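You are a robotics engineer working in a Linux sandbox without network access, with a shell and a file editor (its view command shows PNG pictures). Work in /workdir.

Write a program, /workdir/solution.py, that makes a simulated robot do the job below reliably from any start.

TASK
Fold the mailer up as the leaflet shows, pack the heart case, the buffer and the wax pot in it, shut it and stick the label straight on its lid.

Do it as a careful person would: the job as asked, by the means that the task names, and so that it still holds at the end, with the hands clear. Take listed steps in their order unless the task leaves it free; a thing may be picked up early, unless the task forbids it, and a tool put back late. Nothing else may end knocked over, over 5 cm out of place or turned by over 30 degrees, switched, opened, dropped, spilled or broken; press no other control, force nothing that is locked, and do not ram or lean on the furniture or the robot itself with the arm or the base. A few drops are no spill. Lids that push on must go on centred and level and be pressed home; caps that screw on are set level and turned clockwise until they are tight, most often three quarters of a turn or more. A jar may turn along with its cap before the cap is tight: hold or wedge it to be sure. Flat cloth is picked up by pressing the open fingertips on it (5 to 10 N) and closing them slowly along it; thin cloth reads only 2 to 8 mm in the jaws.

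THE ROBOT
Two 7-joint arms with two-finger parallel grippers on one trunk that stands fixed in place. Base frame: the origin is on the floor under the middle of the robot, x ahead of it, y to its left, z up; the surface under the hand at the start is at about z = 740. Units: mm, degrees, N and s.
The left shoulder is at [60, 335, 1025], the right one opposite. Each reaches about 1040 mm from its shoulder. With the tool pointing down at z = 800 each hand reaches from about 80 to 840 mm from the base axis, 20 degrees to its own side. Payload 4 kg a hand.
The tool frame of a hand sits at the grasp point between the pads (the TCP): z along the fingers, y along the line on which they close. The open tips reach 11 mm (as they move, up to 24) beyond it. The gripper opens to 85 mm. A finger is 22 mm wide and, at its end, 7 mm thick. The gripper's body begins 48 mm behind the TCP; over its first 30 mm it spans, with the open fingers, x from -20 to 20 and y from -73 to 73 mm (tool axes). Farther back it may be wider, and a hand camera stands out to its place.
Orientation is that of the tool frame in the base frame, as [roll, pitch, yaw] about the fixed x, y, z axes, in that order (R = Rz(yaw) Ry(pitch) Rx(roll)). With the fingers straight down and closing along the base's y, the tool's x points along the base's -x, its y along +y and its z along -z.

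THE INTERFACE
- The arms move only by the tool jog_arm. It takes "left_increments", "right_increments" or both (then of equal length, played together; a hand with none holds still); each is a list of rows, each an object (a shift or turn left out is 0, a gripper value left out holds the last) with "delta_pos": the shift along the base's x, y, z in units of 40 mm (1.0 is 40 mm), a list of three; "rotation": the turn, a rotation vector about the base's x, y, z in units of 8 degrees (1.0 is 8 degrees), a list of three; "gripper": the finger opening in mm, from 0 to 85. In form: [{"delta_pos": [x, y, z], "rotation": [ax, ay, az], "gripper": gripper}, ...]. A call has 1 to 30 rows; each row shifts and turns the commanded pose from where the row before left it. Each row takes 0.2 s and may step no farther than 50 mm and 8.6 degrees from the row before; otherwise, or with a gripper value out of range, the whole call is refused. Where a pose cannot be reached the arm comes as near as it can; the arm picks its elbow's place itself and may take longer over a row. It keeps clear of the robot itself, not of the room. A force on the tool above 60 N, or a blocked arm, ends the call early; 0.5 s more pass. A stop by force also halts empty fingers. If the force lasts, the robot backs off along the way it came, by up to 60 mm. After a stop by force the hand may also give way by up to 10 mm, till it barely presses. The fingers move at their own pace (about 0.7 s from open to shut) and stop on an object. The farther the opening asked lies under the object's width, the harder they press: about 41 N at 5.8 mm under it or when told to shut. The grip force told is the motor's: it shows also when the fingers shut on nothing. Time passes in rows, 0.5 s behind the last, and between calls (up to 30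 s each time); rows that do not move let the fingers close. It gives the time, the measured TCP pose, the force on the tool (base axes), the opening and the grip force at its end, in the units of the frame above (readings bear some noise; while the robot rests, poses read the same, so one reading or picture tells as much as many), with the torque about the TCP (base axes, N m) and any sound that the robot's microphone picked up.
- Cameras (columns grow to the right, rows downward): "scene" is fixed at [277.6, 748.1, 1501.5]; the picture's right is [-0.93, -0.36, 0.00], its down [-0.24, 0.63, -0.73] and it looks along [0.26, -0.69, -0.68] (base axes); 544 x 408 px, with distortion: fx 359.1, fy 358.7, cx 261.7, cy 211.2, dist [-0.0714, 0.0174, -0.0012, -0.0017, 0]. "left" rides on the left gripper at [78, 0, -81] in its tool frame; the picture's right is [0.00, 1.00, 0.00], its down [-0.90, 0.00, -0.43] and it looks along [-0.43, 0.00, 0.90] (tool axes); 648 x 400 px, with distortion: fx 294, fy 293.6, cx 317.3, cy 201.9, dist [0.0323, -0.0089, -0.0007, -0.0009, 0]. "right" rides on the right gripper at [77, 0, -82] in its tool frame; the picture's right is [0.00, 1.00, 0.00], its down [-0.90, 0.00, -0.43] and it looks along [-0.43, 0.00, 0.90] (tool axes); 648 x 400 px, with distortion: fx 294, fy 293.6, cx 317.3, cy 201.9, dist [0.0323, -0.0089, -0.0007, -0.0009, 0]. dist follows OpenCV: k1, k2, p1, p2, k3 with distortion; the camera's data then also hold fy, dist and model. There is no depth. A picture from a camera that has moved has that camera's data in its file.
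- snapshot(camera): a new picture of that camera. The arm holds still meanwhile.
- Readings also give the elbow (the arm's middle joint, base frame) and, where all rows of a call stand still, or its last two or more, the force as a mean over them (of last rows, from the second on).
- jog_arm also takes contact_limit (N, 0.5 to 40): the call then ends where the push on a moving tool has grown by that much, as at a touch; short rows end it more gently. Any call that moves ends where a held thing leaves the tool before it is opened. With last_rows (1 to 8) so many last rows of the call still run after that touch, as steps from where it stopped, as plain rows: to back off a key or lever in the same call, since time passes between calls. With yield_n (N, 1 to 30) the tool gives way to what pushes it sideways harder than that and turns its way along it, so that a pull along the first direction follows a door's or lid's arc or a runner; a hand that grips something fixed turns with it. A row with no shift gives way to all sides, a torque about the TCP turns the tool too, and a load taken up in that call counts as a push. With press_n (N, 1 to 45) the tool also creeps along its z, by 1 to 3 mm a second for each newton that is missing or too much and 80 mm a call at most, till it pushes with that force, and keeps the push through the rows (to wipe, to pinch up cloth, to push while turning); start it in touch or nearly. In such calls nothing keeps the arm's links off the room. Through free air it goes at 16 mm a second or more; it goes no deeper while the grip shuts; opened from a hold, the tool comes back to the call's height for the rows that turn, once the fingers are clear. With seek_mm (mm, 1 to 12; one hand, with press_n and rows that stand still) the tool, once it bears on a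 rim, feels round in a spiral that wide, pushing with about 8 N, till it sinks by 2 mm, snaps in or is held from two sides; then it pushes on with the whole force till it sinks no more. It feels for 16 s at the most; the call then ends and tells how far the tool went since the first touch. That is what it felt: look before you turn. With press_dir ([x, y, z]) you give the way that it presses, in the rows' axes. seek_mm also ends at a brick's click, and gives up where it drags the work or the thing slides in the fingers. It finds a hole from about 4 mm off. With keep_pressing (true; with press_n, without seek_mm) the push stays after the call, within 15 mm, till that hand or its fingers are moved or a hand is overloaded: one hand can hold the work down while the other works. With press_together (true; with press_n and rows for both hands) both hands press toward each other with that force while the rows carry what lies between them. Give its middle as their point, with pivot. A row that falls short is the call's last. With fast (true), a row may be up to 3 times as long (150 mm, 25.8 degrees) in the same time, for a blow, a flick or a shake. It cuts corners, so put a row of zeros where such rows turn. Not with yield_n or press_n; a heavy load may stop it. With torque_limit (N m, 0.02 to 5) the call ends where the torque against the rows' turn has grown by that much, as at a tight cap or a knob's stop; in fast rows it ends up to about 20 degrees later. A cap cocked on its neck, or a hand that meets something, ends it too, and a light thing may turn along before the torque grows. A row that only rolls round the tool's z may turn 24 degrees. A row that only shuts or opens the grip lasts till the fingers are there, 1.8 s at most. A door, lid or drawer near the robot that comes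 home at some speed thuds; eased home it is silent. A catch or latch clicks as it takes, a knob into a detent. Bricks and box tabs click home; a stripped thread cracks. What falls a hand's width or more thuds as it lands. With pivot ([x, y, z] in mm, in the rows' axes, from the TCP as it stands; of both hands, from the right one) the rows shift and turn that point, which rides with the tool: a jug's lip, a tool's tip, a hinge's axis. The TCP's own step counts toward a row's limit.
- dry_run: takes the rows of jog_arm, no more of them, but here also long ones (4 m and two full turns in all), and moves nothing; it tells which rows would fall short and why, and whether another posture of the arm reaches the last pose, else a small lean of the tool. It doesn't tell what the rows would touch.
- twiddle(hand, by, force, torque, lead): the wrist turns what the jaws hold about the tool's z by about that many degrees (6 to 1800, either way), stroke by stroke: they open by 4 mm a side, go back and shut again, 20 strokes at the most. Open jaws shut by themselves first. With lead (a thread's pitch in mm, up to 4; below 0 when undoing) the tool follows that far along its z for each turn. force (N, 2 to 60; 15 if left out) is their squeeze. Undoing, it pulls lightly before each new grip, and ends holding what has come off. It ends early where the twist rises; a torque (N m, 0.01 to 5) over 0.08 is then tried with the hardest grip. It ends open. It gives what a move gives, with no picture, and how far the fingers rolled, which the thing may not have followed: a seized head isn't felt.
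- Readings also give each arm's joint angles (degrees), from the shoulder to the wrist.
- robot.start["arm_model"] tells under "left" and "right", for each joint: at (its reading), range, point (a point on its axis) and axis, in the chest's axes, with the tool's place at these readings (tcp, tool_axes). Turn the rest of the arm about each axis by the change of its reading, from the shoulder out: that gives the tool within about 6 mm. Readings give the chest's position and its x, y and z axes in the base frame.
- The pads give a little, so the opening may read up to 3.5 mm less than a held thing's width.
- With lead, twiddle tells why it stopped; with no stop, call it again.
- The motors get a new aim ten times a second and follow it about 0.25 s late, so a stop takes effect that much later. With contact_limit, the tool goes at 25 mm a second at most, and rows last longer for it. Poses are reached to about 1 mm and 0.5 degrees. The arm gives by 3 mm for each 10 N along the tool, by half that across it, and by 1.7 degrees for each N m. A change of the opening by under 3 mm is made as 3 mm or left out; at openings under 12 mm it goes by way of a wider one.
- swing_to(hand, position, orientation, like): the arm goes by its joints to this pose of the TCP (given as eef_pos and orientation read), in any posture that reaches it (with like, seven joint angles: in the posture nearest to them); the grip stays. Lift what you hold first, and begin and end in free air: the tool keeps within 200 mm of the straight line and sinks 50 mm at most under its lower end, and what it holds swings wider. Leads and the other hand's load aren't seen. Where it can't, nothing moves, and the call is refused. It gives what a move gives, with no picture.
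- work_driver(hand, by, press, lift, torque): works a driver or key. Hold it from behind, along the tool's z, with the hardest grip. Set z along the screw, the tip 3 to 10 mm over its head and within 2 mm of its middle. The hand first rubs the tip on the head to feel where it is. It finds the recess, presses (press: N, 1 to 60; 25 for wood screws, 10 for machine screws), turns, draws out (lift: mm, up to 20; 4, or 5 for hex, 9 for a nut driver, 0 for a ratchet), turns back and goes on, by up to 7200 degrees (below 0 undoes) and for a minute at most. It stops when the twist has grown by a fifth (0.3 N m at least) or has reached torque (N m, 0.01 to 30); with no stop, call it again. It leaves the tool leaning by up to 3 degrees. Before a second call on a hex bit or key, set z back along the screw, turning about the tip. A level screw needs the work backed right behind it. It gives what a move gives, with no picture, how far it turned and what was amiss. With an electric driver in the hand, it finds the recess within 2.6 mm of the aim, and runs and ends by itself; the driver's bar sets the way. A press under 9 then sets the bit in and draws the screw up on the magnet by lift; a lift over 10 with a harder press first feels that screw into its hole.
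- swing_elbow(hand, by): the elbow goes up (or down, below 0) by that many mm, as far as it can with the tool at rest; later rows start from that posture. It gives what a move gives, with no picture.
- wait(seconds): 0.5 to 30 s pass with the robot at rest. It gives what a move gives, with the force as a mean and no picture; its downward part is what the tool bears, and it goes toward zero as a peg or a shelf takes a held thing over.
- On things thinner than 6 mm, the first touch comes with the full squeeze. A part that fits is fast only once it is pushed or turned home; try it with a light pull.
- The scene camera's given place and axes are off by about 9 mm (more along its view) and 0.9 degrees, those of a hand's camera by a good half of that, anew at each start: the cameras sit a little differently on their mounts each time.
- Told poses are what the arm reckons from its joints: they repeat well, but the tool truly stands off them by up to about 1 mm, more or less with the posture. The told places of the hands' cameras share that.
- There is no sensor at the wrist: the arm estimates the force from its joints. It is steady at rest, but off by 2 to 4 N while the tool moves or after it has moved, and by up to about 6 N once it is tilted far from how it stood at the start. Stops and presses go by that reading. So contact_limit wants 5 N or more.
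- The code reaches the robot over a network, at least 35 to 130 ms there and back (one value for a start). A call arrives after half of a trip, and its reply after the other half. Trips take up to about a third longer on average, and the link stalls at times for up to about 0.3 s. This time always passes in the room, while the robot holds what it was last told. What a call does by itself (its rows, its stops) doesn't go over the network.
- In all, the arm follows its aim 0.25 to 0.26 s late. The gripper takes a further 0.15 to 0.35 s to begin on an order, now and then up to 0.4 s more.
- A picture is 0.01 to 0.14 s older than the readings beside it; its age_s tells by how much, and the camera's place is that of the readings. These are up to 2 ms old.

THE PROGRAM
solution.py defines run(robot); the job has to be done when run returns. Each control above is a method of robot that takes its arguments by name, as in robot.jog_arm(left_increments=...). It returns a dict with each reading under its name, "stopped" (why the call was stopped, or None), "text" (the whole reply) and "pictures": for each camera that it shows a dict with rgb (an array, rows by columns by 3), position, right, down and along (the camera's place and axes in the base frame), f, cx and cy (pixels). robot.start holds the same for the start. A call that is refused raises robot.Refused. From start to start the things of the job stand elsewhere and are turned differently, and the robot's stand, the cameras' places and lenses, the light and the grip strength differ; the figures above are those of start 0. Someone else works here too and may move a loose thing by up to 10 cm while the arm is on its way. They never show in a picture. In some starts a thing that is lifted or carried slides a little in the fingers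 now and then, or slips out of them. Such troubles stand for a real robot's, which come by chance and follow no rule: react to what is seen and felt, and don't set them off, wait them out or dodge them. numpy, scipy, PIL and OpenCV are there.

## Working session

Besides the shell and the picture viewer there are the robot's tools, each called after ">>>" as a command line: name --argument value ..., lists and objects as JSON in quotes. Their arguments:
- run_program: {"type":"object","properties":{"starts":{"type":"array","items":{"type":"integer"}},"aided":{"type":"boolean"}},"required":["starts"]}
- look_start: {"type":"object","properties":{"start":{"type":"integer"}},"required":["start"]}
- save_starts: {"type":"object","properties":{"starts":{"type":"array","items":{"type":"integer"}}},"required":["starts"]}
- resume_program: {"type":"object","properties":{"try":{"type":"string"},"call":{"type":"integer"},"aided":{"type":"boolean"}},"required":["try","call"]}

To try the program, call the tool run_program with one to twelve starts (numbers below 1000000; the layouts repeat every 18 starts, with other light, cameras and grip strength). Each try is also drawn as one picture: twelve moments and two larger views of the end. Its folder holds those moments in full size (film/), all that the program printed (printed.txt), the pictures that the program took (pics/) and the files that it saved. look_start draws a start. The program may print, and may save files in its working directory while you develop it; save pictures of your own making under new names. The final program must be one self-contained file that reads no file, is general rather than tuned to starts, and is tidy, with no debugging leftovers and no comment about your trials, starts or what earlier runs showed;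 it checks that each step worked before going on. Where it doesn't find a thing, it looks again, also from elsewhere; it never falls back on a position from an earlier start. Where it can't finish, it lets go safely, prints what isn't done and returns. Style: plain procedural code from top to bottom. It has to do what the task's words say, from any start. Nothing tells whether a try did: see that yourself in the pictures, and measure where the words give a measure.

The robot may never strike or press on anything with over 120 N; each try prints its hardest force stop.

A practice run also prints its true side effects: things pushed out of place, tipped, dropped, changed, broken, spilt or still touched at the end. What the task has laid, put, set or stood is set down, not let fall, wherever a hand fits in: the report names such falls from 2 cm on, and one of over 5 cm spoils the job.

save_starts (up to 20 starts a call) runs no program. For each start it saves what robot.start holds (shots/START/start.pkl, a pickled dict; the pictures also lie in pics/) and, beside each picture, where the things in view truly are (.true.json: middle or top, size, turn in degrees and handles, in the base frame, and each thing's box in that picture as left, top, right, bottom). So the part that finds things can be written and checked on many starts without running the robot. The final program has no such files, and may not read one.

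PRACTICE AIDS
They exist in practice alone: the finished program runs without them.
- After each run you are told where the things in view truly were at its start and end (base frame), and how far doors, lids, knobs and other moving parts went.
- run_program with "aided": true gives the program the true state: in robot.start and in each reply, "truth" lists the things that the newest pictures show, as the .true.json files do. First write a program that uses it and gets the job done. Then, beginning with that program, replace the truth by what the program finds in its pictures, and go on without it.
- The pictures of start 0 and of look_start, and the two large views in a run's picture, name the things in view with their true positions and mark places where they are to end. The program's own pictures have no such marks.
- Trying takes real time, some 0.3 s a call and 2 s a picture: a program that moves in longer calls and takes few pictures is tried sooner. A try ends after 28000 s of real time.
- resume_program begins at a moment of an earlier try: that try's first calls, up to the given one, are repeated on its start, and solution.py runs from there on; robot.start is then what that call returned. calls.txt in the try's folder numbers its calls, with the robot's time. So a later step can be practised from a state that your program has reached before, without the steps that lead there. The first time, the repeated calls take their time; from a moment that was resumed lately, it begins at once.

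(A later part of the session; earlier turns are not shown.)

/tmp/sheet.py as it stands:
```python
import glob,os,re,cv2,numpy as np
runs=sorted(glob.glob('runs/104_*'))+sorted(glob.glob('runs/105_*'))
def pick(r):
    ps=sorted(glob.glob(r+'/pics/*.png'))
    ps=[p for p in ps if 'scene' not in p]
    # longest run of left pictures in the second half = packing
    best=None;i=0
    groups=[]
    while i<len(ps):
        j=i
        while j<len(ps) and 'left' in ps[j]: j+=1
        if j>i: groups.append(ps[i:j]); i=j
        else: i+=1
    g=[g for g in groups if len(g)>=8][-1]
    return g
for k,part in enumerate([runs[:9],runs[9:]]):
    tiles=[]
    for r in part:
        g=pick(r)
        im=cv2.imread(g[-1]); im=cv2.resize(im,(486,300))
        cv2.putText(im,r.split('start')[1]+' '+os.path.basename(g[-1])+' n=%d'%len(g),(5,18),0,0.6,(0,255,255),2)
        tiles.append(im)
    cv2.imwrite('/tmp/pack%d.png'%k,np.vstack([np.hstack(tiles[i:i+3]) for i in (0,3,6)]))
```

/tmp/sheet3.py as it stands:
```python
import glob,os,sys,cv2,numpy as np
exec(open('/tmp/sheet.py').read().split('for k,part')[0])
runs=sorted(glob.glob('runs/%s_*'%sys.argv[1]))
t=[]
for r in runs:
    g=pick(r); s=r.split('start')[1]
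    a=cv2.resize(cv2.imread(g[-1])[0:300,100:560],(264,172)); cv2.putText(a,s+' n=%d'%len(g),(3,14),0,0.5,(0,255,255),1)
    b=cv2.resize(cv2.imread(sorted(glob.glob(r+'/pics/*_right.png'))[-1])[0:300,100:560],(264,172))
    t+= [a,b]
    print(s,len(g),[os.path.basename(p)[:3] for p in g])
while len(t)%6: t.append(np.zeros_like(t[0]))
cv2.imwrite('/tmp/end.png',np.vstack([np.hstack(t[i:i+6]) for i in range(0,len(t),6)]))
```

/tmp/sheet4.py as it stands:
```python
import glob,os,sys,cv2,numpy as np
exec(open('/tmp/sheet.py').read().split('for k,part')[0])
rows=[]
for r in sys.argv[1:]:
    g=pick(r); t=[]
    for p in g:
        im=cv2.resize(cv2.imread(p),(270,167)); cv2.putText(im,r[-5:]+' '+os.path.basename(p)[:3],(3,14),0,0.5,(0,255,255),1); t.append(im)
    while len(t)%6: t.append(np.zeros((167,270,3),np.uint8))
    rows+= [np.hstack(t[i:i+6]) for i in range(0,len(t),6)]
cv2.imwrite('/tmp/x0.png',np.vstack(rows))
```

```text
truly, at the end (base frame, mm): mailer middle [450.0, 162.0, 741.0], turned -90.0 degrees; label middle [449.0, 141.0, 816.0], turned -91.0 degrees; mailer right wall top middle [450.0, 67.0, 816.0], turned to 93.0 degrees (shut 90.0, open 0.0); mailer left wall top middle [450.0, 258.0, 816.0], turned to 92.8 degrees (shut 90.0, open 0.0); mailer lid middle [451.0, 162.0, 814.0], turned to 91.5 degrees (shut 90.0, open 0.0); mailer right lid wing middle [452.0, 80.0, 787.0], turned to 99.8 degrees (shut 90.0, open 0.0); mailer right front ear middle [417.0, 67.0, 778.0], turned to 89.5 degrees (shut 90.0, open 0.0); mailer right inner wall middle [450.0, 71.0, 779.0], turned to 86.5 degrees (shut 90.0, open 0.0); mailer right outer wall middle [450.0, 64.0, 779.0], turned to 89.7 degrees (shut 90.0, open 0.0); mailer left lid wing middle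 [452.0, 246.0, 786.0], turned to 96.0 degrees (shut 90.0, open 0.0); mailer front wall middle [391.0, 162.0, 779.0], turned to 89.4 degrees (shut 90.0, open 0.0); mailer tuck flap middle [394.0, 162.0, 778.0], turned to 88.2 degrees (shut 90.0, open 0.0); mailer left outer wall middle [450.0, 261.0, 779.0], turned to 89.7 degrees (shut 90.0, open 0.0); mailer left inner wall middle [450.0, 254.0, 779.0], turned to 86.6 degrees (shut 90.0, open 0.0); mailer left back ear middle [482.0, 257.0, 777.0], turned to 89.5 degrees (shut 90.0, open 0.0); mailer back wall middle [509.0, 162.0, 779.0], turned to 90.8 degrees (shut 90.0, open 0.0)
truly, parts that move: mailer right wall top turns from 90 (shut) to 0 (open) degrees: 0 at the start, 0 to 94.1 on the way, 93 at the end; mailer right outer wall turns from 90 (shut) to 0 (open) degrees: -0 at the start, -0 to 90.4 on the way, 89.7 at the end; mailer right inner wall turns from 90 (shut) to 0 (open) degrees: 0 at the start, 0 to 112.9 on the way, 86.5 at the end; mailer right back ear turns from 90 (shut) to 0 (open) degrees: 0 at the start, -1.2 to 155.9 on the way, 89.5 at the end; mailer right front ear turns from 90 (shut) to 0 (open) degrees: -0 at the start, -35.3 to 154.3 on the way, 89.5 at the end; mailer right lid wing turns from 90 (shut) to 0 (open) degrees: 0 at the start, 0 to 172 on the way, 99.8 at the end; mailer back wall turns from 90 (shut) to 0 (open) degrees: -0 at the start, -0.2 to 91 on the way, 90.8 at the end; mailer left inner wall turns from 90 (shut) to 0 (open) degrees: 0 at the start, 0 to 105.1 on the way, 86.6 at the end
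The mailer is folded, packed, shut and labelled.
```

```bash
cd /workdir; python /tmp/sheet3.py 107; cmp solution.py runs/107_start720107/solution.py && echo "solution.py is the tried version"; grep -nE "open\(|pickle|truth|imwrite|imread|print\(" solution.py; grep -niE "#.*(start [0-9]|trial|run [0-9]|earlier)" solution.py; tail -45 solution.py
```

```text
54228 11 ['117', '119', '124', '132', '134', '140', '148', '150', '156', '162', '163']
54247 11 ['127', '129', '135', '142', '145', '150', '158', '160', '166', '172', '173']
54266 16 ['144', '146', '152', '160', '162', '166', '168', '170', '175', '177', '183', '190', '192', '198', '204', '205']
54285 13 ['127', '129', '136', '138', '144', '152', '154', '159', '167', '169', '175', '182', '183']
54304 11 ['128', '130', '136', '144', '146', '152', '159', '162', '167', '174', '175']
54323 11 ['127', '129', '135', '143', '145', '150', '158', '160', '166', '172', '173']
720002 11 ['125', '127', '133', '141', '143', '149', '156', '158', '164', '171', '172']
720023 11 ['119', '121', '127', '135', '137', '142', '150', '152', '158', '164', '165']
720043 11 ['139', '141', '147', '155', '157', '162', '170', '172', '178', '184', '185']
720065 11 ['125', '127', '133', '140', '143', '148', '156', '158', '164', '170', '171']
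720086 13 ['138', '140', '145', '153', '155', '162', '164', '170', '177', '179', '185', '191', '192']
720107 11 ['130', '132', '138', '145', '147', '153', '161', '163', '169', '175', '176']
solution.py is the tried version
400:def red_print(picture, hull):
441:                marks = red_print(picture, hull)
1355:        print(f"The {hand} hand is not quite clear, because {trouble}.")
1366:            print(f"Stopped, because {trouble}. Not done: {', '.join(name for name, _ in STEPS[index:])}.")
1368:    print("The mailer is folded, packed, shut and labelled.")
        slip = label_slip(swivel)
        if slip:
            return swivel, *slip
    raise Trouble("the label does not come off the feeder")


def stick_label():
    lay_label(*take_label())
    smooth_label()
    S.where["label"] = goal = (*placed((0, LABEL_V, 0), S.frame)[:2], S.frame[2])
    look_closely("label", -1, 10)
    dx, dy, angle = np.subtract(S.where["label"], goal)
    if np.hypot(dx, dy) > 10 or abs(angle) > 5:
        raise Trouble("the label has not come to lie straight on its place")


# ---------------------------------------------------------------- the job

STEPS = [("fold the mailer", fold_mailer), ("pack it", pack), ("shut it", shut_lid), ("label it", stick_label)]


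def let_go(hand):
    """Lower what a hand holds until it bears on something, open the fingers and draw them back."""
    try:
        if opening(hand) > 0.2 and S.reading[hand + "_finger_force"] > 5:
            S.reading = S.robot.jog_arm(**{hand + "_increments": [{"delta_pos": [0, 0, -0.3]}] * 30}, contact_limit=6)
            S.aim = {name: measured(name, S.aim[name][2]) for name in HANDS}
        grip(hand, np.clip(opening(hand) + 12, 44, 85))
        clear = backed(aim(hand), 70)
        move(**{hand: [clear, shifted(clear, (0, 0, 60))]}, step=20)
    except (Trouble, S.robot.Refused) as trouble:
        print(f"The {hand} hand is not quite clear, because {trouble}.")


def run(robot):
    begin(robot)
    for index, (_, step) in enumerate(STEPS):
        try:
            step()
        except (Trouble, robot.Refused) as trouble:
            for hand in HANDS:
                let_go(hand)
            print(f"Stopped, because {trouble}. Not done: {', '.join(name for name, _ in STEPS[index:])}.")
            return
    print("The mailer is folded, packed, shut and labelled.")
```

View /tmp/end.png

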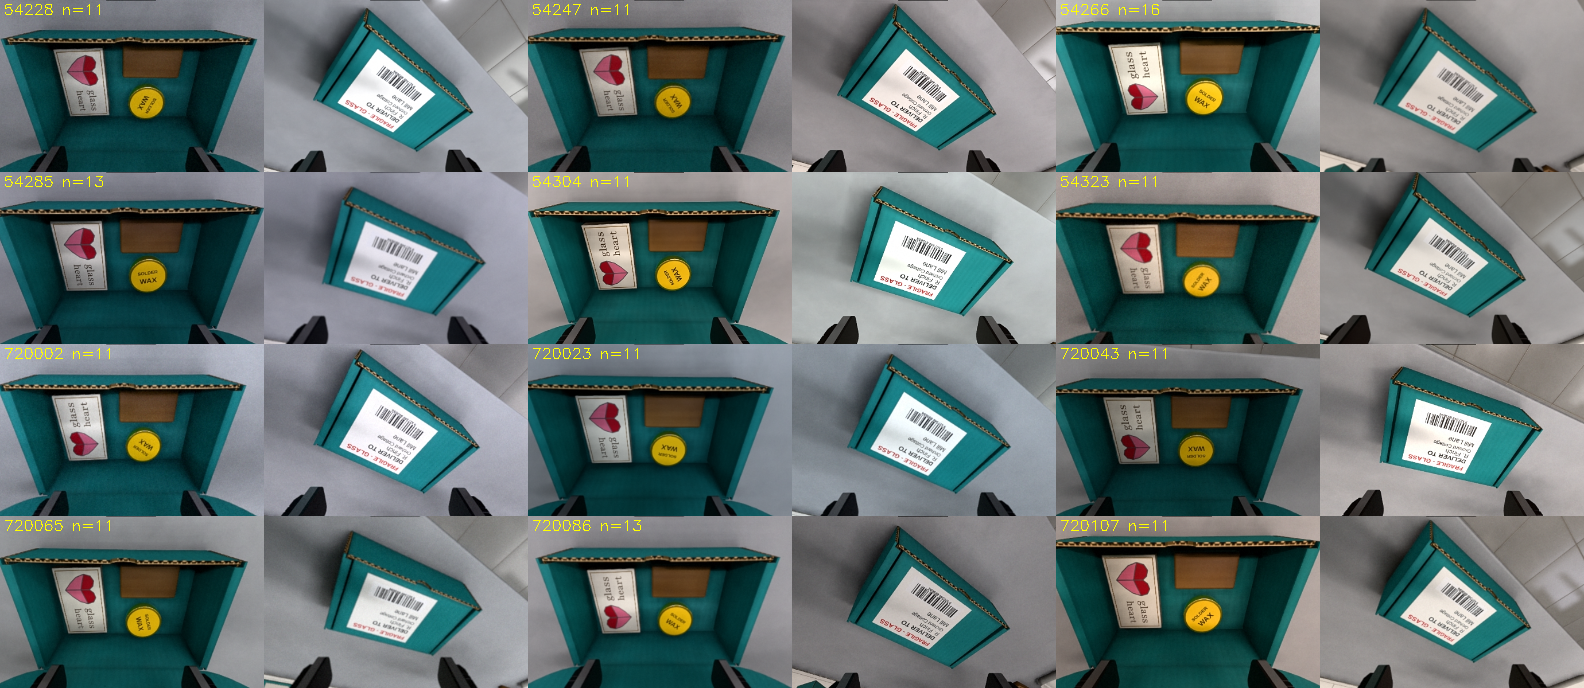

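```bash
cd /workdir; python /tmp/sheet4.py runs/107_start54266 runs/107_start54285 runs/107_start720086
```

```text
(no output)
```

View /tmp/x0.png

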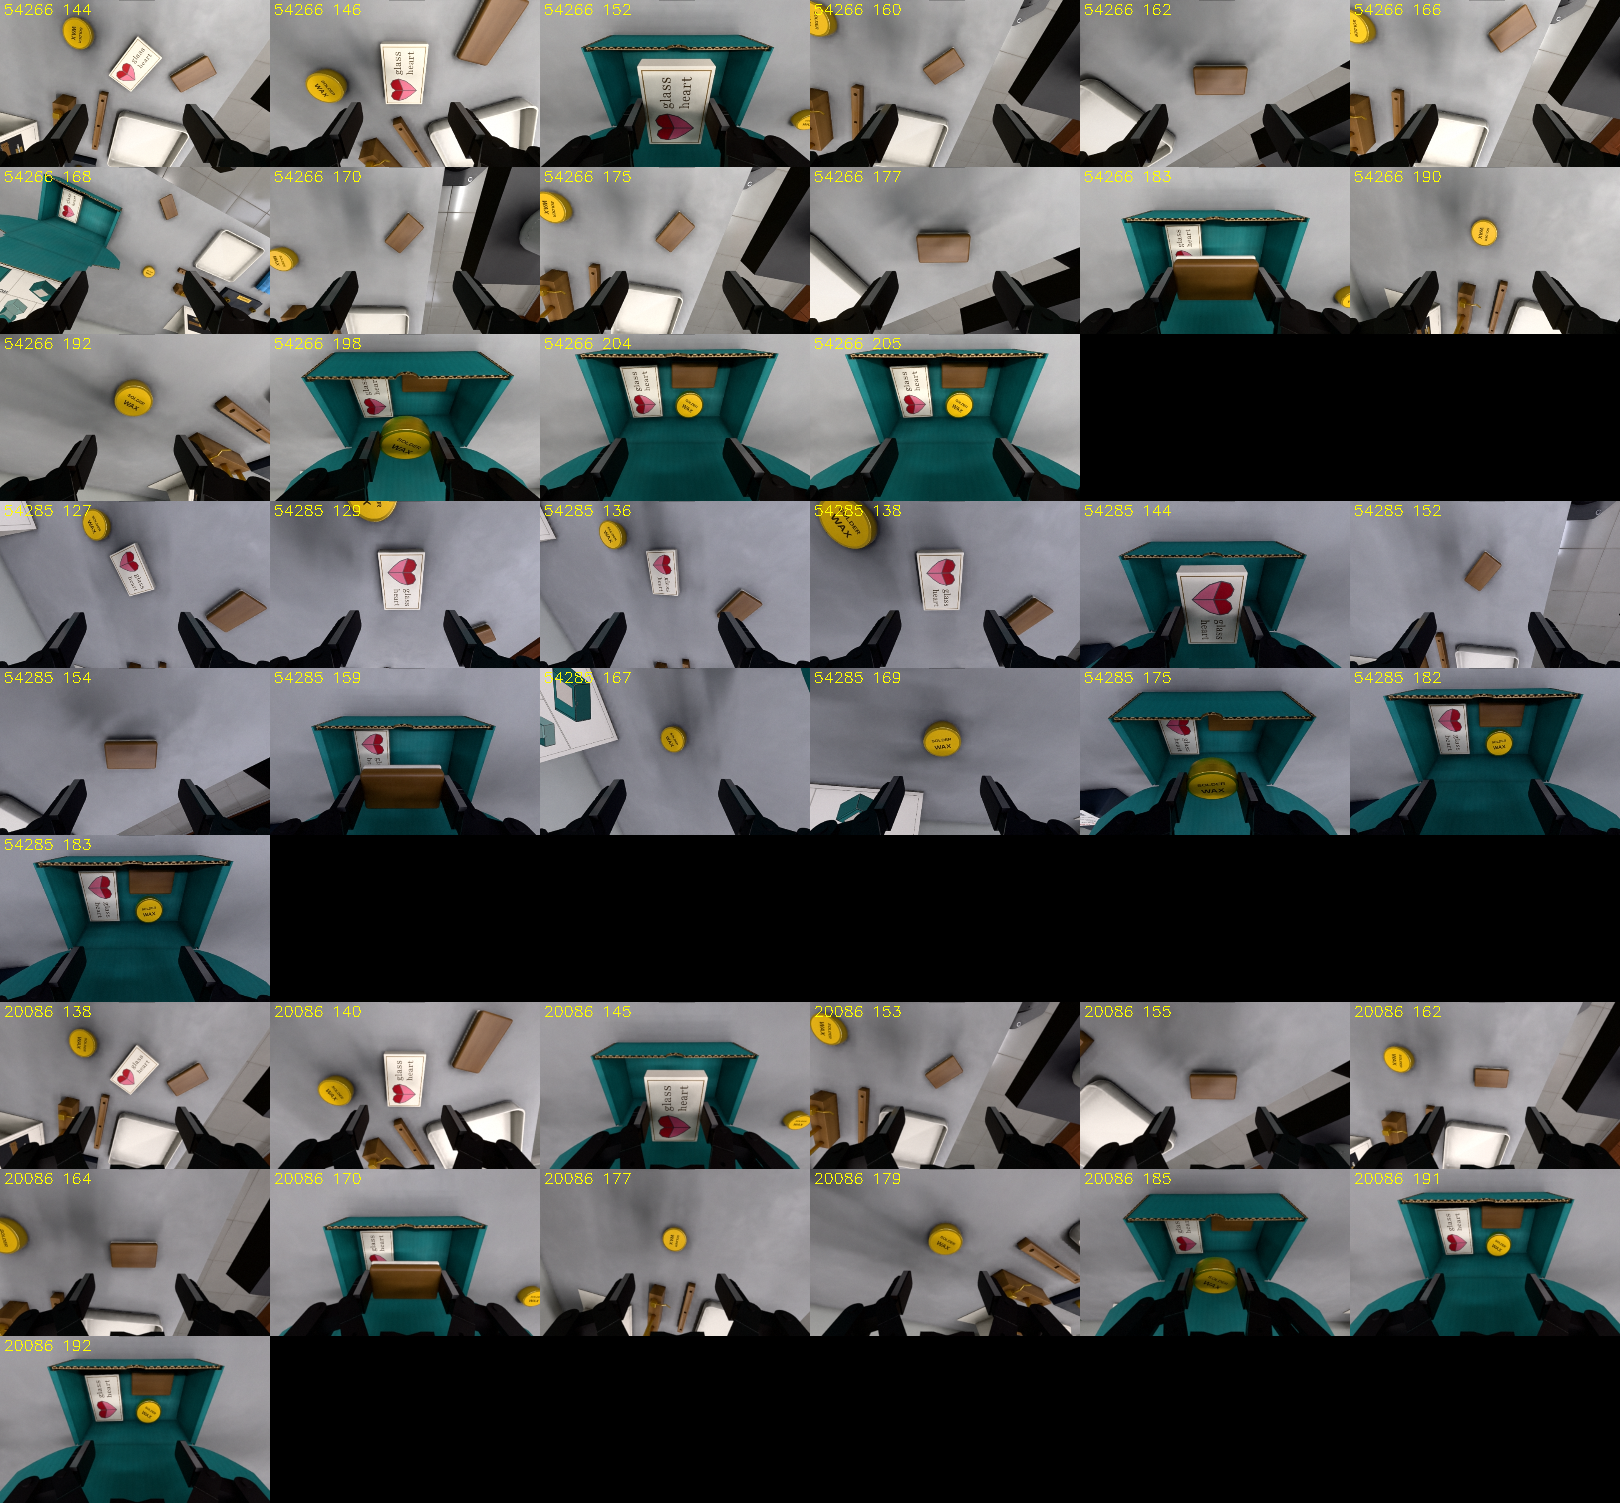

